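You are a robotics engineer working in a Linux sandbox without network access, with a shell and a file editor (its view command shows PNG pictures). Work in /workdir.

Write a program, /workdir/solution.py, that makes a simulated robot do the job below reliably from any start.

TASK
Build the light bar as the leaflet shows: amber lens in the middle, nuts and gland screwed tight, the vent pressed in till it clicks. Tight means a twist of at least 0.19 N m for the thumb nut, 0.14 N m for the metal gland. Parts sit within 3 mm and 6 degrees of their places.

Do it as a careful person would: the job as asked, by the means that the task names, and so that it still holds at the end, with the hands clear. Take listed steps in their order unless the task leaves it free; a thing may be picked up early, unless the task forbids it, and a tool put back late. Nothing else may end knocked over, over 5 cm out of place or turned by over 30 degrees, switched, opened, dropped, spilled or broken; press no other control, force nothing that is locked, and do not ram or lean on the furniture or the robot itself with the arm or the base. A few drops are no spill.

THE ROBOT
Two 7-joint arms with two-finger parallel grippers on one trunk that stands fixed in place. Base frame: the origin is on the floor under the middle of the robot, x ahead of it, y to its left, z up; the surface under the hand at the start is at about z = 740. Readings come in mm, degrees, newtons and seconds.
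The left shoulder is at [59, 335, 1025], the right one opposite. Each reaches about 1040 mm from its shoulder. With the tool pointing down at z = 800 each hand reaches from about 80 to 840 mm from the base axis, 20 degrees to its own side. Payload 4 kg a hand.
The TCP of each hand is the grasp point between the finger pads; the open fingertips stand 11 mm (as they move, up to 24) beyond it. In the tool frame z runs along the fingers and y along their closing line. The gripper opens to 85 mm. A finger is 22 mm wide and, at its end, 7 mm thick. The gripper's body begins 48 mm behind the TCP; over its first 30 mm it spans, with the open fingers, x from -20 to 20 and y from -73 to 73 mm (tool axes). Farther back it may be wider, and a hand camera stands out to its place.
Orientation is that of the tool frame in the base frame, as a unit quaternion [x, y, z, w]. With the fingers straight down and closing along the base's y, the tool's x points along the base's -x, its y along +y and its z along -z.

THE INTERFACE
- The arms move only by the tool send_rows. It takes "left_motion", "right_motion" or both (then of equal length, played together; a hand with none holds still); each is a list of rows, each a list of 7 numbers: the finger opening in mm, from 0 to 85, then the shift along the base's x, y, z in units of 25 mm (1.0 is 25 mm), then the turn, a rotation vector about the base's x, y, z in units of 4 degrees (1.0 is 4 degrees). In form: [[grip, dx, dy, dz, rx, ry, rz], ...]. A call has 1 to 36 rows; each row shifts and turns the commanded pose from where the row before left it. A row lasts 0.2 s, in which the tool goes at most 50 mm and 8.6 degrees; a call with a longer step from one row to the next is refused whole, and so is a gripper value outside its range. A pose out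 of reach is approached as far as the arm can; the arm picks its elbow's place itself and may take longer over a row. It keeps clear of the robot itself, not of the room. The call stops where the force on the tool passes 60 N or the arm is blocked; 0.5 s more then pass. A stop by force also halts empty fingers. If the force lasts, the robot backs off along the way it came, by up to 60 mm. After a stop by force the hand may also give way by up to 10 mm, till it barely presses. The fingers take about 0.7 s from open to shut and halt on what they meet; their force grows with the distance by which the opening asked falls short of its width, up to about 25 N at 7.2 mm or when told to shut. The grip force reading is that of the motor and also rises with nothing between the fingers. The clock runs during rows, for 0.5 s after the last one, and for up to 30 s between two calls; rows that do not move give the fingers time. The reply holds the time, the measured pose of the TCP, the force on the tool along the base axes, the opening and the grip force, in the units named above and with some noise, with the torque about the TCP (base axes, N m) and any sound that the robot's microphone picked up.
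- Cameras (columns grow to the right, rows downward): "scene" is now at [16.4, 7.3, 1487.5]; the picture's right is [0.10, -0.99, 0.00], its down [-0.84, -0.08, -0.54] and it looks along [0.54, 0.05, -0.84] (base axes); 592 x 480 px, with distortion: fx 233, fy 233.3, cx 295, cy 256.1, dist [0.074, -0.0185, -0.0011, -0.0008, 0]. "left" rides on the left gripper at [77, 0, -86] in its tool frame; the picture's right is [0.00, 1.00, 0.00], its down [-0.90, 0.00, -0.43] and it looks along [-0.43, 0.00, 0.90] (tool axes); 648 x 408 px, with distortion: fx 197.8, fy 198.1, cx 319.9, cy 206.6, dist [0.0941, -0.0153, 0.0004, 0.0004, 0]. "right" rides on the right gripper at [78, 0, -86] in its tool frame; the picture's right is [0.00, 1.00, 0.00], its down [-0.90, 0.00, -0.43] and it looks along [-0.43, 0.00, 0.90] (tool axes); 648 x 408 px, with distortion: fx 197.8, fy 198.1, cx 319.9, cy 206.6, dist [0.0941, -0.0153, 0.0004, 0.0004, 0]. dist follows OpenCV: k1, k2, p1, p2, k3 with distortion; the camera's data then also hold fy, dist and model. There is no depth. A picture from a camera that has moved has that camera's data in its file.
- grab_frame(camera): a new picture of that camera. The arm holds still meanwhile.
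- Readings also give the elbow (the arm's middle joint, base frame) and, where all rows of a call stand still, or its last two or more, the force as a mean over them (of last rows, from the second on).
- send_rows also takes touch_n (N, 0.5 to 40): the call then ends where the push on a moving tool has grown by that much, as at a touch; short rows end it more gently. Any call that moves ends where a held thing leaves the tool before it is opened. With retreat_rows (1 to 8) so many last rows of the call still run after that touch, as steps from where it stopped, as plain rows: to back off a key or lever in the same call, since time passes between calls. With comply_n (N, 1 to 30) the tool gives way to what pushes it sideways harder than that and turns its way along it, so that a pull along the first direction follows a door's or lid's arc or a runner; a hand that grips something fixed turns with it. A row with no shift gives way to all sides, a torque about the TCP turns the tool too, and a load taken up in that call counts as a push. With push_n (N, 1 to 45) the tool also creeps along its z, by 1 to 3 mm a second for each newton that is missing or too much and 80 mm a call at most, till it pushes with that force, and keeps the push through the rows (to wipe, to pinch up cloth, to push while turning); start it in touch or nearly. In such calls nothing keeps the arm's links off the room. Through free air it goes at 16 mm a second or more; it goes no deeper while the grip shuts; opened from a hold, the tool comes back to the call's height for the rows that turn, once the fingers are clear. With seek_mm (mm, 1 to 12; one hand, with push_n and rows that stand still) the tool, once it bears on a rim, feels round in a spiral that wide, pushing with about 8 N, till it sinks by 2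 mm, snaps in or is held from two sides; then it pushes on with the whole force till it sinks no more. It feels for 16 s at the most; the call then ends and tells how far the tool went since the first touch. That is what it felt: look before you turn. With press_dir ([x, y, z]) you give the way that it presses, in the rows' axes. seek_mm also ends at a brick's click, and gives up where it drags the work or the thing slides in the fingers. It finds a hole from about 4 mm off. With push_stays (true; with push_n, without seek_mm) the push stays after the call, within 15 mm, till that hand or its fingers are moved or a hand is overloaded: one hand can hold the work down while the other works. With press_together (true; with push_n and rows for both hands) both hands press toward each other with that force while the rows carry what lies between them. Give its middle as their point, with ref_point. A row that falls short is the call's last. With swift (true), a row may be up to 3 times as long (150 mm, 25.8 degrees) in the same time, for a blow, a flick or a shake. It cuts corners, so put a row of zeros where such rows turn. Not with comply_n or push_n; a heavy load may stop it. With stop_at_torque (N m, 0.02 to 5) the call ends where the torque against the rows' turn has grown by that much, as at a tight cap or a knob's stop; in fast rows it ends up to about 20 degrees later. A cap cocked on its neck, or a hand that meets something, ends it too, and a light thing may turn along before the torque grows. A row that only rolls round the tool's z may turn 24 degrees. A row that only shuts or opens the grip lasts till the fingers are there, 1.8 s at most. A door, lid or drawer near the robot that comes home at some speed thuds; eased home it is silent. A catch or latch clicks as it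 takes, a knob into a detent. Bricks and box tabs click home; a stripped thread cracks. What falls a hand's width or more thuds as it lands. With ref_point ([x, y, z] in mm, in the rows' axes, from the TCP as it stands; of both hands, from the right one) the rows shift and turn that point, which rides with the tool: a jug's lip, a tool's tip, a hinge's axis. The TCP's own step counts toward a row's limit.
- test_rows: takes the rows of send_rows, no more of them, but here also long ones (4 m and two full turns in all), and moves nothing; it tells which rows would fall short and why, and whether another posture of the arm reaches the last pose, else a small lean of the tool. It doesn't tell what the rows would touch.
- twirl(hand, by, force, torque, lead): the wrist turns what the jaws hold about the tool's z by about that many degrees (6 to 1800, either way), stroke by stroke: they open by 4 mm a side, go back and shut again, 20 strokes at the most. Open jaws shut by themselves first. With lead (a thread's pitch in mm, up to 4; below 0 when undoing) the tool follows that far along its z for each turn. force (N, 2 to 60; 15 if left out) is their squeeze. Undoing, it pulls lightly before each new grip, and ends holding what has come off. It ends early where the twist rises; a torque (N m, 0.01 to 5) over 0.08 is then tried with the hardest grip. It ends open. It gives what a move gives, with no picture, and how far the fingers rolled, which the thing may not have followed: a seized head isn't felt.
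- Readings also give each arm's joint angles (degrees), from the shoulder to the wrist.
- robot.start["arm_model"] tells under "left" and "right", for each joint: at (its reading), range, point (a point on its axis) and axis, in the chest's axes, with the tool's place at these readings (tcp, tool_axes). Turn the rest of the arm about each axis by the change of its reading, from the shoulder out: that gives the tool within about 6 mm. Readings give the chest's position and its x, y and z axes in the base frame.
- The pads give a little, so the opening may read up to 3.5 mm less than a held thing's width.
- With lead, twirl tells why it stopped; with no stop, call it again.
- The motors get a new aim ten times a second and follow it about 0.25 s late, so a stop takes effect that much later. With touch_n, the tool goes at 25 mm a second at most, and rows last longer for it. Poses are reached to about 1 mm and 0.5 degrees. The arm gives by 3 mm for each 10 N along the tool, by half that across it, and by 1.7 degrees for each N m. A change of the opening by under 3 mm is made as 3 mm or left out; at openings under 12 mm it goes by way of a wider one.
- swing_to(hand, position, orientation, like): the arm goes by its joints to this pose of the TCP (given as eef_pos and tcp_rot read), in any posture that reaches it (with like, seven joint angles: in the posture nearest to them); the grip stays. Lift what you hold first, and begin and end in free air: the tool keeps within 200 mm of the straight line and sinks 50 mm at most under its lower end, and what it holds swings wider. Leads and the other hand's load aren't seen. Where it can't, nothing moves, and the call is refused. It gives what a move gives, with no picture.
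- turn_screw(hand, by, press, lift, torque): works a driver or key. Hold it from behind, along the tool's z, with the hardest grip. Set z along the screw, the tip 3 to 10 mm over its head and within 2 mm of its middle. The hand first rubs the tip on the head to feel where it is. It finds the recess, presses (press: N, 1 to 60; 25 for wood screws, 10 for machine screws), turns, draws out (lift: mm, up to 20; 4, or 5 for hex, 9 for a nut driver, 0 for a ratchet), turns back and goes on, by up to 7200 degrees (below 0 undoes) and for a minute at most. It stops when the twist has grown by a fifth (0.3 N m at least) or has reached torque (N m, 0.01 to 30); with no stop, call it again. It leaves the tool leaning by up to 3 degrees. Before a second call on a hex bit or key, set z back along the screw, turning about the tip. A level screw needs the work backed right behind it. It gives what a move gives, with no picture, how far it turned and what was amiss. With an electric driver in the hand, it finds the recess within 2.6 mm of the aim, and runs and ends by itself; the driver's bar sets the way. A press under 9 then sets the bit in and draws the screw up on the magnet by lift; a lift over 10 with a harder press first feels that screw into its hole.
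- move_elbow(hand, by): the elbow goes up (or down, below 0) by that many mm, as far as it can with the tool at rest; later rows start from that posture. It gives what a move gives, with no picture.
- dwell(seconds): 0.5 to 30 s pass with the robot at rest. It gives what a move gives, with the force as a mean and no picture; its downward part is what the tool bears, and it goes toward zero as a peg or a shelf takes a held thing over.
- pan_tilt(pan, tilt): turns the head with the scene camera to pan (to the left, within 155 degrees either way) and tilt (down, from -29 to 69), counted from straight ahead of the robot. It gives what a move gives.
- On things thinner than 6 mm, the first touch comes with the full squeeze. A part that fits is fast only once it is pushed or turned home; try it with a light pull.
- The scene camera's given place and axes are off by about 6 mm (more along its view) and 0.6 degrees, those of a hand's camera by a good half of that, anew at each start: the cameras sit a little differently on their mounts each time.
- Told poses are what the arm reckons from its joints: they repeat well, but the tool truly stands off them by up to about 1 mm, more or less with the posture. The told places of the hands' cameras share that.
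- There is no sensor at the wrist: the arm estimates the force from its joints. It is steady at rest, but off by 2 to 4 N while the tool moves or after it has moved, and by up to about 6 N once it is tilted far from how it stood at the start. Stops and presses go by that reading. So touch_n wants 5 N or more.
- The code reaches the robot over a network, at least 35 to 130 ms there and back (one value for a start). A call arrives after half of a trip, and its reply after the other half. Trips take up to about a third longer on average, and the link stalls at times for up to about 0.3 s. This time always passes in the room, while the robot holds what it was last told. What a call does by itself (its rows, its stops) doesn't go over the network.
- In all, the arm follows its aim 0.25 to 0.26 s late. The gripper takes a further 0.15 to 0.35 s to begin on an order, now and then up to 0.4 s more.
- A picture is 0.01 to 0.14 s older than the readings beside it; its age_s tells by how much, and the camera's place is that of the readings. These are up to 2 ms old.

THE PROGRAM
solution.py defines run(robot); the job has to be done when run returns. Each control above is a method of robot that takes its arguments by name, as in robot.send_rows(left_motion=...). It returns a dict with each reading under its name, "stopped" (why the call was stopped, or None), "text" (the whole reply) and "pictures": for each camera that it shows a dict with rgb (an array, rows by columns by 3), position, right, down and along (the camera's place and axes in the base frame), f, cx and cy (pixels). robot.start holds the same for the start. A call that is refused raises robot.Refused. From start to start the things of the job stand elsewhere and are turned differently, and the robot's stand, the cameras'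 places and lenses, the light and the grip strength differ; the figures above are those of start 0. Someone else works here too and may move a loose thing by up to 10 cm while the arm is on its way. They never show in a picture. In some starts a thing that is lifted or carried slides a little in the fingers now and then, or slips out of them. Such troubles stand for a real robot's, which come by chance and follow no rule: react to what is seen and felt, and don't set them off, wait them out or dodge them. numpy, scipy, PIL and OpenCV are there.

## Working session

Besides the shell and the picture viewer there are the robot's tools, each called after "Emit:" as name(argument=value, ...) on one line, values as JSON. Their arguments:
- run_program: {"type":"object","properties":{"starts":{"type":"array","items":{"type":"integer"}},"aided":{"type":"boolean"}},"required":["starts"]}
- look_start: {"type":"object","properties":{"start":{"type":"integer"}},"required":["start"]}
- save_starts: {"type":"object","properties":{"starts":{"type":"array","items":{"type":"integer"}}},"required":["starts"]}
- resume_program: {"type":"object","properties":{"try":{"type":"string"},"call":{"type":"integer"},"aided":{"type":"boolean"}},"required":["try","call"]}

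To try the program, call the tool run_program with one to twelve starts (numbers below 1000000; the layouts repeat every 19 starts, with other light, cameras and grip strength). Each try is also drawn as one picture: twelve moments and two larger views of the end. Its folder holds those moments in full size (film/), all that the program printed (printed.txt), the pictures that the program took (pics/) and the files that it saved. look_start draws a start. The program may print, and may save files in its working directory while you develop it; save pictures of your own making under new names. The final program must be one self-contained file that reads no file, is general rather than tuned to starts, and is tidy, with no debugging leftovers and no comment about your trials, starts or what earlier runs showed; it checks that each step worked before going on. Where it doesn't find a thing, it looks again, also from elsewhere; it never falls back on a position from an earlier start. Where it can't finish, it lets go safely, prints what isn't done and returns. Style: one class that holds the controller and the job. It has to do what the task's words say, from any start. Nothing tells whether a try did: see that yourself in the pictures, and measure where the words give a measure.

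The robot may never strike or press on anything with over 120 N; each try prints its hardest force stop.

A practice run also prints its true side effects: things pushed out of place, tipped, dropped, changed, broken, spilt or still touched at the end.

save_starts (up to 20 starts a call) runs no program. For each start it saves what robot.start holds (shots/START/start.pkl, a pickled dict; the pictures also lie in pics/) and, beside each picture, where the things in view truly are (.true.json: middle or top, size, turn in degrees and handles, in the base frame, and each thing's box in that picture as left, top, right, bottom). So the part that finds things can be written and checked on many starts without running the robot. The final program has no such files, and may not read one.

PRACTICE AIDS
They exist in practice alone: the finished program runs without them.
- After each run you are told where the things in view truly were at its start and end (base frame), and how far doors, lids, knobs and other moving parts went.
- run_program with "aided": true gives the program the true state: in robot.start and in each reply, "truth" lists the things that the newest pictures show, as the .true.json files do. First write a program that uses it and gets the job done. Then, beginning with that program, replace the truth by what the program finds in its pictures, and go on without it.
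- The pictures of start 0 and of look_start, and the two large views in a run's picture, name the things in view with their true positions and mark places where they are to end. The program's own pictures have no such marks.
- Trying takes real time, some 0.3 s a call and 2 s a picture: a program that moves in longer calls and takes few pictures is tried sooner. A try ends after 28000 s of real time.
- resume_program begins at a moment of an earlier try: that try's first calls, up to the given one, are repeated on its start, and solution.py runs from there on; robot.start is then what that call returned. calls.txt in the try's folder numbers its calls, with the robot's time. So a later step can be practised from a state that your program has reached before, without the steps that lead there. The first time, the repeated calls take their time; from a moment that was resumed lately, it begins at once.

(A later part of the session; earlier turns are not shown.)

```bash
cd /workdir && wc -l dev/*.py && cat build.sh && cat dev/c_job.py | sed -n 1,420p
```

```text
  186 dev/a_geo.py
  243 dev/b_see.py
  694 dev/c_job.py
  163 dev/core.py
  128 dev/d_data.py
   39 dev/z_dbg.py
   31 dev/z_drop.py
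   21 dev/z_gland.py
 1505 total
#!/bin/bash
cd /workdir
if [ "$1" = final ]; then cat dev/a_geo.py dev/b_see.py dev/c_job.py | grep -v '#dbg' > solution.py
else cat dev/a_geo.py dev/b_see.py dev/c_job.py dev/z_dbg.py > solution.py; fi
python3 -c "import ast;ast.parse(open('solution.py').read())" && wc -l solution.py


PLATE, RACK, TRAVEL, COVER = 23.5, 12., 130., -31.2
# How high above a thing's foot the fingertips take it, how wide it is there if not as wide as all over, and its top.
TIPS = dict(driver=7., module=1.5, cup=15., flood=7., amber=7., gasket=-7., hood=22., nut=8., vent=11., gland=13.)
WAISTS = dict(hood=56., gland=26.)
TOPS = dict(base=24., gasket=16., hood=42.)
# A thread's pitch, the twist that it is tightened with, the stroke that there is room for, and how many strokes run free.
THREADS = dict(nut=Item(pitch=1., twist=.28, stroke=70., free=23), gland=Item(pitch=1.5, twist=.22, stroke=120., free=7))
# Where the camera hangs to look over the table: x, y and the tool's yaw.
OUTLOOKS = [(430, 130, 0), (430, 400, 0), (690, 330, 0), (690, -330, 0), (430, -400, 0), (430, -130, 0),
            (640, -30, 0), (560, -450, -50), (390, -220, 70), (390, 220, -70), (560, 480, 50), (760, 420, 30),
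            (760, -420, -30)]
GROUND = np.stack(np.meshgrid(np.arange(200, 1100, 2.), np.arange(-800, 800, 2.), 0., indexing='ij'), -1)[:, :, 0]
NUDGES = [(0, 0), (1.3, 0), (-1.3, 0), (0, 1.3), (0, -1.3), (2.6, 0), (-2.6, 0), (1.5, 1.5), (-1.5, -1.5), (1.5, -1.5), (-1.5, 1.5)]


def seat(kind, x, y=0., z=0., rim=0., yaw=0.):
    """A place on the base: z above its plate, rim how much higher the part first meets it, yaw that of the tool."""
    return Item(kind=kind, at=np.array([x, y, PLATE + z]), rim=rim, yaw=yaw, hand=None, spun=False)


def leaflet():
    lamps = (-57.1, -9.9, 37.3)
    return ([seat('driver', -104.3, rim=9)] + [seat('module', x, rim=9) for x in lamps]
            + [seat('cup', x, z=2, rim=7.5) for x in lamps]
            + [seat(kind, x, z=22, rim=5) for kind, x in zip(('flood', 'amber', 'flood'), lamps)]
            + [seat('gasket', COVER, rim=14.6), seat('hood', COVER, z=4, rim=10.6)]
            + [seat('nut', COVER + x, y, 14.2, 6, 20 * np.sign(x * y)) for x, y in np.array(STUDS)[[0, 3, 1, 2]]]
            + [seat('gland', *GLAND_HOLE, z=-1, rim=2), seat('vent', *VENT_HOLE, z=-6.5, rim=6.5, yaw=90)])


def cells(grid, points):
    """What a map of the table holds at these points."""
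    index = np.clip((points[..., :2] - GROUND[0, 0, :2]) / 2 + .5, 0, np.array(grid.shape) - 1).astype(int)
    return grid[index[..., 0], index[..., 1]]


def hull(opening):
    """Points on the underside of the hand, in the tool's frame."""
    half, tip = opening / 2, tip_reach(opening)
    return np.array([(x, side * (half + y), tip) for x in (-12, -6, 0, 6, 12) for y in (0, 4.5, 9) for side in (1, -1)]
                    + [(x, side * (half + y), tip - 40) for x in (-14, 14) for y in (20, 33) for side in (1, -1)]
                    + [(x, y, -62) for x in (50, 104) for y in (-25, 25)]
                    + [(x, y, z) for x, y in ((-45, 0), (-30, 35), (-30, -35)) for z in (-85, -130, -190)])


def strain(hand, pos, rot):
    """How awkward a pose is for an arm; infinite where it is out of reach."""
    arm = pos + rot @ WRIST_AT - hand.shoulder
    length, twist = np.linalg.norm(arm), abs(wrap(heading(rot) - bearing(arm)))
    if not 295 < length < 722 or twist > 145:
        return np.inf
    pitch = np.arccos((length ** 2 + FOREARM ** 2 - UPPER_ARM ** 2) / (2 * FOREARM * length)) - np.arcsin(arm[2] / length)
    bend = -rot[:, 2] @ (arm * FLAT / np.linalg.norm(arm[:2]) * np.sin(pitch) + UP * np.cos(pitch))
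    cramp = max(0, length - 680, 340 - length, 430 - np.linalg.norm(arm + 2 * hand.shoulder * (0, 1, 0)))
    return cramp / 10 + twist / 60 + 10 * max(0, .35 - bend) if bend > .1 else np.inf


def flipped(hand):
    """Whether the shoulder or the forearm has rolled over, which leaves the arm less room to turn."""
    return hand.joints[1] < -25 or abs(hand.joints[4]) > 100


def clash(hand, maps, pos, rot, opening):
    """How badly a hand would run into what stands on the table."""
    points = pos + hull(opening) @ rot.T
    close, near = (cells(heights, points) - (points[:, 2] - hand.table - 3) for heights in maps)
    return 8. * np.sum(close > 3) + .5 * np.sum(near > 3)


def holding(thing, floor, yaw, lean=0., tilt=0.):
    """A grasp: the tool's pose, and where the thing then sits in the tool's frame.

    A fallen part that is taken with the tool leaning toward its top is held as the pose that it is to be put down in."""
    kind, spec, level, rot = thing.kind, KINDS[thing.kind], tool(yaw, lean), tool(yaw, lean, tilt)
    length, width, _ = spec.size
    width = length if spec.period and abs(wrap(yaw - thing.yaw, 180)) > 45 else WAISTS.get(part_of(kind), width)
    pose, foot = rz(thing.yaw if spec.period else yaw), np.zeros(3)
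    if kind in FALLEN:
        kind = spec.then if lean == -30 and (yaw == thing.yaw or not spec.period) else kind
        turn = spec.tilt - getattr(KINDS[kind], 'tilt', 0)
        depth = min((HEADS[each] - 1.5 - 11 * abs(np.sin(slant))) / np.cos(slant)
                    for each, slant in zip((thing.kind, kind), np.radians([lean, lean + turn])))
        pose = pose @ spin([0, turn, 0])
        tips, foot = UP * HEADS[thing.kind] + level[:, 2] * min(depth, 9), UP * HEADS[thing.kind] - pose[:, 2] * HEADS[kind]
    else:
        sag = 11 * np.sin(np.radians(lean))
        tips = UP * (max(TIPS[kind], floor + 1 - thing.pos[2]) + abs(sag)) + rz(yaw)[:, 0] * sag
    load = Item(kind=kind, width=width, drop=0., under=max(0, -tips[2]), rot=level.T @ pose,
                at=level.T @ (foot - tips) + UP * tip_reach(width))
    return Item(pos=thing.pos + tips - rot[:, 2] * tip_reach(width), rot=rot, load=load, opening=min(85, width + 14))


def setting(load, foot, yaw):
    """The tool's pose that stands a held thing on a spot."""
    rot = rz(yaw) @ load.rot.T
    return foot + UP * load.drop - rot @ load.at, rot


class Setback(Exception):
    """A step that didn't work and may be tried again."""


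class LightBar:
    def __init__(self, robot):
        self.robot = robot
        self.hands = [Item(name=name, shoulder=at, mount=np.zeros(6), table=740., load=None, parked=False, rest=None)
                      for name, at in SHOULDERS.items()]
        self.snapped = False
        self.read(robot.start)
        for hand in self.hands:
            self.resync(hand)
            picture = robot.start['pictures'][hand.name]
            hand.lever = camera_axes(picture) @ (picture['position'] - hand.pos)
            hand.opening = 85.
        self.ground = np.zeros(GROUND.shape[:2], np.int8)
        self.outlooks = itertools.cycle(OUTLOOKS)
        self.leads, self.long, self.todo, self.done = [], {}, leaflet(), []
        self.failed_grasps, self.retries = [], 0

    # Moving

    def read(self, reply):
        self.reply, self.clock = reply, reply.get('clock', getattr(self, 'clock', 0))  #dbg
        self.snapped |= 'snap' in reply.get('text', '')
        for line in reply.get('text', '').split('\n'):  #dbg
            if line.startswith('heard'): print('   ', line)  #dbg
        for hand in self.hands:
            if hand.name + '_eef_pos' in reply:
                hand.pos = np.array(reply[hand.name + '_eef_pos'], float)
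                hand.rot = Rotation.from_quat(reply[hand.name + '_tcp_rot']).as_matrix()
                hand.width, hand.force = reply[hand.name + '_grip_width'], reply[hand.name + '_force'][2]
                hand.joints = reply[hand.name + '_joint angles']
        return reply

    def resync(self, hand):
        """Takes the pose that was reached as the commanded one; its yaw counts on past half a turn."""
        ahead = bearing(hand.pos + hand.rot @ WRIST_AT - hand.shoulder) - np.sign(hand.shoulder[1]) * hand.joints[6]
        hand.aim = (hand.pos, hand.rot, ahead + wrap(heading(hand.rot) - ahead))

    def make_room(self, hand):
        """Only one arm at a time is out over the table."""
        if hand.parked:
            for other in self.hands:
                self.park(other)

    def rows(self, hand, poses, step, turn, trim=0.):
        """Rows through the poses that keep the wrist from winding up; trim makes up for part of the last error."""
        pos, rot, yaw = hand.aim
        pos, rot, rows = pos + trim * (hand.pos - pos), spin(trim * angles(hand.rot @ rot.T)) @ rot, []
        for goal, goal_rot in poses:
            ahead = bearing(goal + goal_rot @ WRIST_AT - hand.shoulder)
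            swing = wrap(heading(goal_rot) - yaw)
            if abs(yaw + swing - ahead) > 170:
                swing = ahead + wrap(heading(goal_rot) - ahead) - yaw
            rest = angles(rz(-swing) @ goal_rot @ rot.T)
            count = int(max(np.linalg.norm(goal - pos) / step, (abs(swing) + np.linalg.norm(rest)) / turn)) + 1
            stages = [rz(swing * k) @ spin(rest * k) for k in np.linspace(0, 1, count + 1)]
            rows += [[float(hand.opening), *((goal - pos) / count / 25).tolist(), *(angles(b @ a.T) / 4).tolist()]
                     for a, b in zip(stages, stages[1:])]
            pos, rot, yaw = goal, goal_rot, yaw + swing
        return rows, (pos, rot, yaw)

    def can_go(self, hand, *poses):
        self.make_room(hand)
        rows, _ = self.rows(hand, poses, 400, 60)
        try:
            text = self.robot.test_rows(**{hand.name + '_motion': rows})['text']
        except self.robot.Refused as why:
            print('   refused', why)  #dbg
            return False
        if 'fall short' in text: print('   no:', hand.name, poses[-1][0].round(), round(heading(poses[-1][1])), text[-150:])  #dbg
        return 'fall short' not in text

    def send(self, hand, rows, **guards):
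        for first in range(0, len(rows), 36):
            stopped = self.read(self.robot.send_rows(**{hand.name + '_motion': rows[first:first + 36]}, **guards))['stopped']
            if stopped:
                print('   stop at', hand.pos, round(self.clock), hand.width)  #dbg
                self.resync(hand)
                raise Setback(f'the {hand.name} hand was stopped: {stopped}')

    def go(self, hand, *poses, step=40., trim=0., hold=0, give=12., **guards):
        self.make_room(hand)
        hand.parked = False
        rows, hand.aim = self.rows(hand, poses, step, 8., trim)
        self.send(hand, rows + [[float(hand.opening), 0, 0, 0, 0, 0, 0]] * hold, **guards)
        if np.linalg.norm(hand.pos - hand.aim[0]) > give:
            print('   short', hand.pos, hand.aim[0], hand.joints)  #dbg
            self.resync(hand)
            raise Setback(f'the {hand.name} hand fell short')

    def grip(self, hand, opening):
        hand.opening = opening
        self.send(hand, [[float(opening), 0, 0, 0, 0, 0, 0]])

    def above(self, hand, pos, rot, height):
        """The pose raised to a height, and drawn toward the shoulder where the arm needs that."""
        pos = pos * FLAT + UP * max(height, pos[2])
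        arm = pos + rot @ WRIST_AT - hand.shoulder
        spare = np.sqrt(724 ** 2 - arm[2] ** 2) / np.linalg.norm(arm[:2])
        return pos - arm * FLAT * max(0, 1 - spare), rot

    def route(self, hand, pos, rot, start=None):
        """Up, across at a safe height, and down."""
        here, here_rot = start or hand.aim[:2]
        height = max(hand.table + TRAVEL, min(here[2], pos[2]))
        rise = [(here + UP * 25, here_rot)] if here[2] < height - 40 else []
        return rise + [self.above(hand, here, here_rot, height), self.above(hand, pos, rot, height), (pos, rot)]

    def park(self, hand):
        """Takes a hand to the side, and brings its arm back to its usual posture if the wrist has flipped over."""
        if hand.parked:
            return
        pos, rot = np.array([380., np.sign(hand.shoulder[1]) * 540, 1000.]), tool(0)
        if flipped(hand) and hand.rest and not hand.load:
            print('   unflip', hand.name, hand.joints)  #dbg
            with contextlib.suppress(Setback):
                self.go(hand, *self.route(hand, pos, rot)[:-2], (pos, tool(heading(hand.rot))))
            self.read(self.robot.swing_to(hand=hand.name, position=pos.tolist(), like=hand.rest,
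                                          orientation=Rotation.from_matrix(rot).as_quat().tolist()))
            print('   unflipped', hand.pos, hand.joints)  #dbg
            self.resync(hand)
        self.go(hand, *self.route(hand, pos, rot))
        hand.parked, hand.rest = True, hand.rest or list(hand.joints)

    def sink(self, hand, pos, rot, rim):
        """Lowers the tool toward a pose in small steps till it bears; returns how far above the pose that is."""
        self.go(hand, (pos + UP * (rim + 5), rot), step=5, trim=1, hold=2, touch_n=10)
        free = hand.force
        for height in np.arange(rim + 3.5, -9, -1.5):
            self.go(hand, (pos + UP * height, rot), trim=.6 * (height > rim and hand.force - free < 2.5), hold=2)
            if hand.force - free > 5:
                return hand.pos[2] - pos[2]
        return -np.inf

    # Seeing

    def look(self, hand):
        """A picture of a hand's camera, placed by the TCP's reading so that seeing and moving share one frame."""
        picture = self.read(self.robot.grab_frame(camera=hand.name))['pictures'][hand.name]
        axes = camera_axes(picture)
        view = remount(Item(rgb=picture['rgb'].astype(np.float32), pos=hand.pos + axes.T @ hand.lever, rot=axes,
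                            tool_pos=hand.pos, tool_rot=hand.rot,
                            **{key: picture[key] for key in ('f', 'fy', 'cx', 'cy', 'dist')}), hand.mount)
        view.hidden = view.fingers = finger_mask(view, hand)
        if hand.load:
            length, width, top = KINDS[hand.load.kind].size
            box = np.array(list(itertools.product((-length / 2 - 4, length / 2 + 4), (-width / 2 - 4, width / 2 + 4),
                                                  (0, TOPS.get(hand.load.kind, top + 12)))))
            view.hidden = view.fingers | blot(view, hand.pos + (hand.load.at + box @ hand.load.rot.T) @ hand.rot.T)
        self.keep(hand, view, picture['rgb'])  #dbg
        balance(view, hand.table)
        return view

    def peer(self, hand, spot, height, yaw=None, leans=(15, 25, 35, 45, 0)):
        """A picture from straight above a spot, or None if that is out of reach; it also renews the map of the table."""
        if flipped(hand) and not hand.load:
            self.park(hand)
        if yaw is None:
            yaw = bearing(spot - hand.shoulder)
        for turn, lean in itertools.product((0, 60, -60, 110, -110), [None] if hand.load else leans):
            rot = rz(yaw + turn - heading(hand.load.rot.T)) @ hand.load.rot.T if hand.load else tool(yaw + turn, lean)
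            pos = spot * FLAT + UP * (hand.table + height) - rot @ CAMERA_AT
            if strain(hand, pos, rot) < np.inf and self.can_go(hand, *self.route(hand, pos, rot)):
                break
        else:
            return None
        path = self.route(hand, pos, rot)
        if not hand.load:
            if hand.opening < 85 and hand.pos[2] < hand.table + 100:
                self.go(hand, *path[:-2])
                path = path[-2:]
            hand.opening = 85.
        self.go(hand, *path, hold=2)
        view = self.look(hand)
        image, valid = sample(view, GROUND + UP * (hand.table + 4))
        valid &= np.linalg.norm((GROUND - view.pos)[..., :2], axis=2) < 1.1 * height
        table = ndimage.median_filter(classes(image, 2.)['table'], 3)
        self.ground[valid] = np.where(table, 1, -1)[valid]
        return view

    def heights(self, thing=None):
        """Maps of how high things stand on the table, a close one and one with a margin, without the given thing."""
        taken = cv2.morphologyEx(np.uint8(self.ground < 1), cv2.MORPH_CLOSE, disc(5))
        wide = cv2.dilate(cv2.morphologyEx(taken, cv2.MORPH_OPEN, disc(27)), disc(11)) & taken
        base = self.long['base']
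        heights = np.where((wide > 0) & (GROUND[..., 0] > base.pos[0] + 130), 300, 28 * taken).astype(np.float32)
        for name, other in self.long.items():
            depth = beyond(other, GROUND)
            heights[depth < 40] = np.minimum(heights[depth < 40], TOPS[name])
            heights[depth < 0] = TOPS[name]
        heights[beyond(Item(kind='hood', pos=base.pos + base.rot[:, 0] * COVER, yaw=base.yaw), GROUND) < 0] = 66
        if thing:
            heights[beyond(thing, GROUND) < dict(driver=13, gasket=25, hood=25).get(thing.kind, 6)] = 0
        return heights, cv2.dilate(heights, disc(7))

    def nearest_hand(self, spot):
        return min(self.hands, key=lambda hand: gap(spot, hand.shoulder))

    def sight(self, hand, view, part, middle, half):
        """The loose parts of a kind that a picture shows, upright or fallen over."""
        level = middle * FLAT + UP * (hand.table + RACK * (part == 'gasket'))
        finds = [find for kind in KINDS if part_of(kind) == part and KINDS[kind].looks for find in scan(view, kind, level, half)]
        return [find for find in finds if all(beyond(thing, find.pos) > 0 for name, thing in self.long.items()
                                              if name in ('base', 'hood') and name != part)]

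    def survey(self):
        x, y, yaw = next(self.outlooks)
        spot = np.array([x, y, 0.])
        hand = self.nearest_hand(spot)
        view = self.peer(hand, spot, 330, yaw, (25, 10, 40))
        for part in {'base', *(step.kind for step in self.todo)} if view else ():
            for find in self.sight(hand, view, part, spot, 420 if part in TOPS else 300):
                find.kind, find.alone = part, find.alone * (.7 if find.kind in FALLEN else 1)
                twins = [lead for lead in self.leads if lead.kind == part and gap(lead.pos, find.pos) < 25]
                self.leads = [lead for lead in self.leads if not any(lead is twin for twin in twins)]
                self.leads.append(max(twins + [find], key=lambda lead: lead.alone))
                if part == 'hood' and find.alone > .75:
                    self.long.setdefault(part, find)

    def remember(self, spot, part=None):
        """Notes the first place to look for a part, by default the one that is next."""
        self.leads.append(Item(kind=part or self.todo[0].kind, pos=spot, yaw=0., alone=2.))

    def inspect(self, hand, lead):
        """Measures a thing from close above, and follows it if it has been moved; None if it isn't there."""
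        part, long = part_of(lead.kind), lead.kind in TOPS
        for _ in range(3):
            yaw = 0 if long else bearing(lead.pos - hand.shoulder) + (0, 50, -50)[self.retries % 3]
            view = self.peer(hand, lead.pos, 230 if long else 150 if part == 'gland' else 175, yaw)
            finds = self.sight(hand, view, part, lead.pos, 260 if long else 130) if view else []
            things = (measured(view, [find for find in finds if find.kind == part])
                      or measured(view, [find for find in finds if find.kind != part]))
            print('   inspect', hand.name, lead.kind, lead.pos.round(), [f.kind for f in finds], [(t.kind, *t.pos.round(1), round(t.yaw, 1), round(t.share, 2)) for t in things])  #dbg
            if not things:
                return None
            lead = min(things, key=lambda thing: gap(thing.pos, lead.pos) / 50 - thing.share)
            if gap(lead.pos, view.pos) < 20:
                if long:
                    self.long[part] = lead
                return lead
        return None

    def find(self, part):
        """Follows up the places where a part was seen, and looks over the table from place after place, till it is measured."""
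        tried = []
        for count in range(len(OUTLOOKS) + 1):
            least = .78 if count < 3 else .45 if count < 7 else 0
            while fair := [i for i, lead in enumerate(self.leads) if lead.kind == part and lead.alone > least
                           and all(gap(lead.pos, spot) > 15 for spot in tried)]:
                lead = self.leads.pop(max(fair, key=lambda i: self.leads[i].alone))
                if thing := self.inspect(self.nearest_hand(lead.pos), lead):
                    return thing
                tried.append(lead.pos)
            self.survey()
        raise Setback(f'no {part} in sight')

    def overlook(self, hand, step, height=235):
        """A picture of the base from above a place on it."""
        base = self.long['base']
        view = self.peer(hand, base.pos + base.rot[:, 0] * step.at[0] * .7, height, 0, (0, 15, 30))
        if not view:
            raise Setback('the base is out of reach')
        return view

    def locate(self, hand, step):
        """Measures the base afresh; returns where a place on it is, and the picture."""
        base, edges, view = self.long['base'], KINDS['base'].edges, self.overlook(hand, step)
        cover = next((kind for kind in ('hood', 'gasket') if kind in self.done), None)
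        if cover:
            plate, outline, free = edges[0], KINDS[cover].edges[0], edges[0].points[:, 0] > 115
            edges = [Item(**{**vars(plate), 'points': plate.points[free], 'normals': plate.normals[free]}), *edges[1:],
                     Item(**{**vars(outline), 'points': outline.points + (COVER, 0, PLATE + 4 * (cover == 'hood'))})]
        found = fit(view, edges, base.pos * FLAT + UP * hand.table, base.rot, (6, 6, .3, 0, 0, 3), (6, 3, 1.5))
        print('   base', hand.name, found.pos.round(1), round(found.yaw, 2), round(found.share, 2), found.hits)  #dbg
        if found.share < .5:
            self.remember(base.pos, 'base')
            self.find('base')
            raise Setback('the base is not where it was')
        self.long['base'] = Item(kind='base', **vars(found))
        return found.pos + found.rot @ step.at, view

    def shows(self, hand, step, height):
        """Whether the outline of a part is seen in its place."""
        base, spec, view = self.long['base'], KINDS[step.kind], self.overlook(hand, step, height)
        found = fit(view, spec.edges[:1], base.pos + base.rot @ step.at, base.rot, (2, 2, 0, 0, 0, 3 * bool(spec.period)), (2, 1.5))
        print('   confirm', (found.pos - base.pos - base.rot @ step.at)[:2].round(1), round(found.share, 2))  #dbg
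        return found.share > .7 * spec.share

    def calibrate(self, hand):
        """Finds how the camera sits on its mount, and the table's height, from views all round the gasket."""
        gasket = self.long.get('gasket') or self.find('gasket')
        hand.mount, fits = np.zeros(6), []
        for turn, height, lean in ((110, 260, 0), (110, 190, 20), (55, 190, -12), (0, 190, 0), (0, 270, 25),
                                   (-55, 190, -12), (-110, 190, 20), (-110, 260, 0)):
            view = self.peer(hand, gasket.pos, height, bearing(gasket.pos - hand.shoulder) + turn, [lean])
            if view and not flipped(hand):
                start = fits[-1] if fits else gasket
                fits.append(fit(view, KINDS['gasket'].edges, start.pos, rz(start.yaw), (20, 20, 10, 1, 1, 10), (14, 7, 3, 1.5)))

        def errors(x):
            return np.concatenate([misfit(edge, x[6:9], rz(x[9]), remount(edge.view, x)) + x[10]
                                   for each in fits for edge in each.found] + [x[:6] / [10, 10, 10, 1, 1, 1]])

        good = len(fits) > 3 and min(each.share for each in fits) > .7
        if good:
            answer = least_squares(errors, np.r_[np.zeros(6), fits[0].pos, fits[0].yaw, 0], loss='cauchy', f_scale=.5)
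            print('   calibrate', hand.name, answer.x.round(2), np.percentile(abs(answer.fun), [50, 90]).round(2))  #dbg
            good = np.percentile(abs(answer.fun), 90) < 1.4
        if not good:
            self.long.pop('gasket', None)
            raise Setback(f'the views of the {hand.name} camera do not agree')
        hand.mount, hand.table = answer.x[:6], answer.x[8] - RACK
        self.long['gasket'] = Item(kind='gasket', pos=answer.x[6:9], yaw=answer.x[9])
        self.remember(answer.x[6:9], 'gasket')

    # Planning
```

```bash
cd /workdir && cat dev/c_job.py | sed -n 420,1000p
```

```text
    def seating(self, hand, load, step):
        """The easier of the two yaws that a held part can be seated at, with the strain of it."""
        base = self.long['base']
        return min((strain(hand, *setting(load, base.pos + base.rot @ step.at, yaw)), yaw)
                   for yaw in base.yaw + step.yaw + np.array([0, 180]))

    def grasps(self, thing, step, first=None):
        """The ways to take a thing, best first; ready marks those that need no new grip for what comes next."""
        maps, spec, options = self.heights(thing), KINDS[thing.kind], []
        yaws = thing.yaw + np.arange(0, 360, 15 if not spec.period else 90 if thing.kind in ('driver', 'module') else 180)
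        leans = [0] if thing.kind == 'gasket' else [-30] * (thing.kind in FALLEN) + [-15, 0, 15, 30, 45]
        tilts = [0, 6, -6, 12, -12] if thing.kind == 'hood' else [0]
        for hand, yaw, lean, tilt in itertools.product(self.hands, yaws, leans, tilts):
            grasp = holding(thing, hand.table, yaw, lean, tilt)
            cost = strain(hand, grasp.pos, grasp.rot)
            if cost == np.inf:
                continue
            square = not spec.period or abs(wrap(yaw - thing.yaw, 180)) < 45
            upright = not tilt and 0 <= lean <= (0 if step.kind in ('nut', 'gland', 'vent') else 15)
            after = self.seating(hand, grasp.load, step)[0] if square and upright else np.inf
            if thing.kind in FALLEN:
                after = np.inf if grasp.load.kind == thing.kind else 0
            cost += sum(4 + 8 * (np.linalg.norm(angles(old.rot @ grasp.rot.T)) < 25)
                        for old in self.failed_grasps if old.hand is hand and gap(old.pos, grasp.pos) < 40)
            grasp.hand, grasp.ready = hand, after < np.inf
            grasp.cost = (cost + min(after, 16) + clash(hand, maps, grasp.pos, grasp.rot, grasp.opening)
                          + abs(lean) * (.3 if grasp.ready else .1) + abs(tilt) + (hand is not first))
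            options.append(grasp)
        return sorted(options, key=lambda grasp: grasp.cost)

    def spare_spot(self, hand, step):
        """A free spot and a yaw to put a held thing down at, from where it can be taken for what comes next."""
        load, maps, options = hand.load, self.heights(), []
        room = 2 * ndimage.distance_transform_edt(maps[0] == 0)
        length, width, _ = KINDS[load.kind].size
        spine = np.linspace(width - length, length - width, 7)[:, None] / 2
        for spot in GROUND[::12, ::12][room[::12, ::12] > width / 2 + 25] + UP * hand.table:
            for yaw in np.arange(0, 360, 30.):
                pos, rot = setting(load, spot, yaw)
                cost = strain(hand, pos, rot)
                space = cells(room, spot + spine * rz(yaw)[:, 0]).min() - width / 2
                if cost < np.inf and space > 25:
                    cost += gap(spot, hand.pos) / 150 + max(0, 60 - space) / 8
                    cost += min(max(0, gap(spot, other.shoulder) - 640, 360 - gap(spot, other.shoulder)) / 5
                                + 50 * (gap(self.long['base'].pos + self.long['base'].rot @ step.at, other.shoulder) > 710)
                                for other in self.hands)
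                    options.append((cost, spot, yaw))
        for _, spot, yaw in sorted(options, key=lambda option: option[0]):
            if clash(hand, maps, *setting(load, spot, yaw), load.width + 14) < 1:
                ways = self.grasps(Item(kind=load.kind, pos=spot, yaw=yaw), step, hand)
                if ways and ways[0].ready and self.can_go(hand, *self.route(hand, *setting(load, spot, yaw))):
                    return spot, yaw
        raise Setback(f'no room to put the {load.kind} down')

    # Handling

    def take(self, thing, grasp):
        hand, pos, rot, load = grasp.hand, grasp.pos, grasp.rot, grasp.load
        hand.opening = grasp.opening
        self.remember(thing.pos)
        self.failed_grasps.append(grasp)
        self.go(hand, *self.route(hand, pos - rot[:, 2] * (40 if thing.kind == 'gasket' else 35), rot), hold=2)
        now = thing if thing.kind in FALLEN else measure(self.look(hand), thing)
        print('   hover', (now.pos - thing.pos).round(1), round(now.yaw - thing.yaw, 1), round(now.share, 2))  #dbg
        if gap(now.pos, thing.pos) > 6 or now.share < KINDS[thing.kind].share / 2:
            raise Setback(f'the {thing.kind} has moved')
        if thing.kind == 'gasket':
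            self.go(hand, (pos + UP * 18, rot), trim=1, hold=2)
            self.go(hand, (pos + UP * 15, rot), trim=.7, hold=2)
            self.go(hand, (pos, rot), trim=.5, step=1.5, hold=1, touch_n=7)
        else:
            self.go(hand, (pos - rot[:, 2] * 3, rot), trim=1, hold=1, touch_n=9)
            self.go(hand, (pos, rot), trim=.7, hold=1)
        self.grip(hand, load.width - (14 if part_of(thing.kind) in WAISTS else 10))
        load.at = load.at + rot.T @ (pos - hand.pos) * (1, 0, 1)
        print('   took', thing.kind, 'err', (rot.T @ (hand.pos - pos)).round(1), 'width', hand.width)  #dbg
        if not -6 < hand.width - load.width < 3:
            self.release(hand)
            raise Setback(f'the {thing.kind} is not between the fingers')
        self.failed_grasps.pop()
        hand.load = load
        load.view = self.look(hand)
        self.leads = [lead for lead in self.leads if gap(lead.pos, thing.pos) > 25]
        self.long.pop(thing.kind, None)
        self.go(hand, (pos + UP * 25, rot), step=12, hold=1)
        self.check_load(hand)

    def check_load(self, hand):
        if hand.width < hand.load.width - 6:
            raise Setback(f'the {hand.load.kind} has slipped out')

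    def release(self, hand):
        width, hand.load = hand.width, None
        self.grip(hand, min(85, width + 9))
        pos, rot, _ = hand.aim
        self.go(hand, (pos - rot[:, 2] * 30 + UP * 5, rot), step=12)

    def set_aside(self, hand, step):
        """Puts the held thing down on free table; returns where."""
        spot, yaw = self.spare_spot(hand, step)
        self.peer(hand, spot, 235, heading(setting(hand.load, spot, yaw)[1]))
        spot, yaw = self.spare_spot(hand, step)
        pos, rot = setting(hand.load, spot, yaw)
        print('   aside', spot.round(), yaw, round(heading(rot)))  #dbg
        self.go(hand, *self.route(hand, pos + UP * 25, rot), hold=1)
        self.check_load(hand)
        with contextlib.suppress(Setback):
            self.sink(hand, pos, rot, 8)
        print('   set down at', (hand.pos - pos).round(1))  #dbg
        thing = Item(kind=hand.load.kind, pos=spot, yaw=yaw)
        self.remember(spot)
        self.release(hand)
        return thing

    def fetch(self, step):
        """Gets a part into a hand in the grip that it is seated with; returns that hand."""
        thing = self.find(step.kind)
        hand = self.nearest_hand(thing.pos)
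        for _ in range(10):
            grasp = next((each for each in self.grasps(thing, step, hand)[:25]
                          if self.can_go(each.hand, *self.route(each.hand, each.pos, each.rot))), None)
            if not grasp:
                raise Setback(f'the {step.kind} is out of reach')
            print('   grasp', grasp.hand.name, round(heading(grasp.rot)), 'z', grasp.rot[:, 2].round(2), grasp.ready, round(grasp.cost, 1))  #dbg
            if grasp.hand is hand:
                self.take(thing, grasp)
                if grasp.ready and thing.kind not in FALLEN:
                    return hand
                thing = self.set_aside(hand, step)
                hand = self.grasps(thing, step, hand)[0].hand
            else:
                hand = grasp.hand
            thing = self.inspect(hand, thing)
            if not thing:
                raise Setback(f'the {step.kind} is not where it was seen')
        raise Setback(f'the {step.kind} could not be taken')

    def place(self, hand, step):
        """Seats the held part; where it rides on its pins or studs, it is lifted and tried a little to the side."""
        load = hand.load
        foot, view = self.locate(hand, step)
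        load.drop, yaw = slippage(view, load), self.seating(hand, load, step)[1]
        self.go(hand, *self.route(hand, *setting(load, foot + UP * (step.rim + 14), yaw)), hold=2)
        print('   drop', load.drop, end='')  #dbg
        load.drop = slippage(self.look(hand), load)
        print(' drop', load.drop)  #dbg
        self.check_load(hand)
        pos, rot = setting(load, foot, yaw)
        for nudge in NUDGES:
            height = self.sink(hand, pos + rot[:, :2] @ nudge * FLAT, rot, step.rim)
            print('   seat', nudge, round(height, 1), 'err', (hand.pos - pos).round(1), angles(hand.rot @ rot.T).round(1), round(hand.force, 1))  #dbg
            if -3.5 < height < min(3.5, step.rim / 2) + load.under:
                self.release(hand)
                if not any(self.shows(hand, step, distance) for distance in (235, 190)):
                    raise Setback(f'the {step.kind} has not stayed in its place')
                return
            self.go(hand, (pos + UP * (max(height, step.rim) + 9), rot))
            if height > step.rim + 3:
                break
        raise Setback(f'the {step.kind} does not go into its place')

    def straddle(self, hand, step):
        """Lowers the open fingers round a part that stands on its thread; returns that pose."""
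        base = self.long['base']
        grasp = holding(Item(kind=step.kind, pos=base.pos + base.rot @ step.at, yaw=0.), hand.table, 0)
        pos, rot = grasp.pos, tool(self.seating(hand, grasp.load, step)[1] + THREADS[step.kind].stroke / 2)
        hand.opening = grasp.load.width + 11
        self.go(hand, *self.route(hand, pos + UP * 25, rot), hold=1)
        self.go(hand, (pos + UP * 3, rot), trim=1, hold=1, touch_n=9)
        self.go(hand, (pos, rot), trim=.7, hold=1)
        return pos, rot

    def screw(self, hand, step):
        """Runs a nut or the gland down its thread, then tightens it till the twist is reached twice in a row."""
        thread, width, stops = THREADS[step.kind], WAISTS.get(step.kind, KINDS[step.kind].size[1]), 0
        if not step.spun:
            self.straddle(hand, step)
            step.spun, count = True, int(np.ceil(thread.stroke / 20))
            self.send(hand, thread.free * [[opening, 0, 0, 0, 0, 0, way * turn / 4]
                                           for opening, way in ((width - 11, -1), (width + 9, 1))
                                           for turn in [0] + count * [thread.stroke / count]])
            self.locate(hand, step)
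        pos, rot = self.straddle(hand, step)
        for _ in range(thread.free + 10):
            reply = self.read(self.robot.twirl(hand=hand.name, by=thread.stroke, force=30, torque=thread.twist, lead=thread.pitch))
            self.resync(hand)
            hand.opening = hand.width
            print('   twirl', round(self.clock), (hand.pos - pos).round(1), hand.width, [l for l in reply['text'].split('\n') if l.startswith(('fingers', 'strokes', 'stopped'))])  #dbg
            if hand.width < width:
                step.hand, step.spun = None, False
                raise Setback(f'the {step.kind} is not on its thread')
            stops = stops + 1 if 'torque asked' in (reply['stopped'] or '') else 0
            if stops == 2:
                return
            self.go(hand, (pos, rot), hold=1)
        raise Setback(f'the {step.kind} does not get tight')

    def press(self, hand, step):
        """Presses the vent home with the shut fingers till it clicks."""
        base = self.long['base']
        grasp = holding(Item(kind=step.kind, pos=base.pos + base.rot @ step.at, yaw=0.), hand.table, 0)
        pos = grasp.pos + UP * (KINDS['vent'].size[2] - TIPS['vent'])
        rot = tool(self.seating(hand, grasp.load, step)[1])
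        hand.opening = 0.
        self.go(hand, *self.route(hand, pos + UP * 25, rot), hold=1)
        self.go(hand, (pos + UP * 9, rot), trim=1, hold=2)
        free = hand.force
        for height in np.arange(7., -34, -2.):
            if self.snapped or hand.force - free > 50:
                break
            self.go(hand, (pos + UP * height, rot), hold=2, give=40)
            print('   press', height, (hand.pos - pos).round(1), round(hand.force - free, 1))  #dbg
        self.go(hand, (pos + UP * 30, rot))
        if not self.snapped:
            raise Setback('the vent has not clicked')

    # The job

    def find_base(self):
        for _ in range(6):
            self.survey()
        self.find('base')

    def build(self, step):
        if step.hand:
            self.locate(step.hand, step)
        else:
            hand = self.fetch(step)
            self.snapped = False
            self.place(hand, step)
            step.hand = hand
        if step.kind in THREADS:
            self.screw(step.hand, step)
        elif step.kind == 'vent':
            self.press(step.hand, step)

    def recover(self):
        """Leaves the hands empty and clear after a setback."""
        for hand in self.hands:
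            if hand.load and hand.width > hand.load.width - 6:
                self.set_aside(hand, self.todo[0])
            elif hand.load:
                self.remember(hand.pos)
                self.release(hand)

    def attempt(self, action, *args):
        self.failed_grasps = []
        for self.retries in range(8):
            try:
                if self.retries:
                    self.recover()
                action(*args)
                return True
            except (Setback, self.robot.Refused) as why:
                print('Setback:', why)
        return False

    def run(self):
        going = (all(self.attempt(action, hand) for action in (self.park, self.calibrate) for hand in self.hands)
                 and self.attempt(self.find_base))
        while going and self.todo:
            print('STEP', self.todo[0].kind, self.todo[0].at[:2], round(self.clock))  #dbg
            going = self.attempt(self.build, self.todo[0])
            if going:
                self.done.append(self.todo.pop(0).kind)
        self.final()  #dbg
        self.attempt(self.recover)
        for hand in self.hands:
            self.attempt(self.park, hand)
        print('Not done: ' + ', '.join(step.kind for step in self.todo) if self.todo else 'The light bar is built.')


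def run(robot):
    LightBar(robot).run()
```

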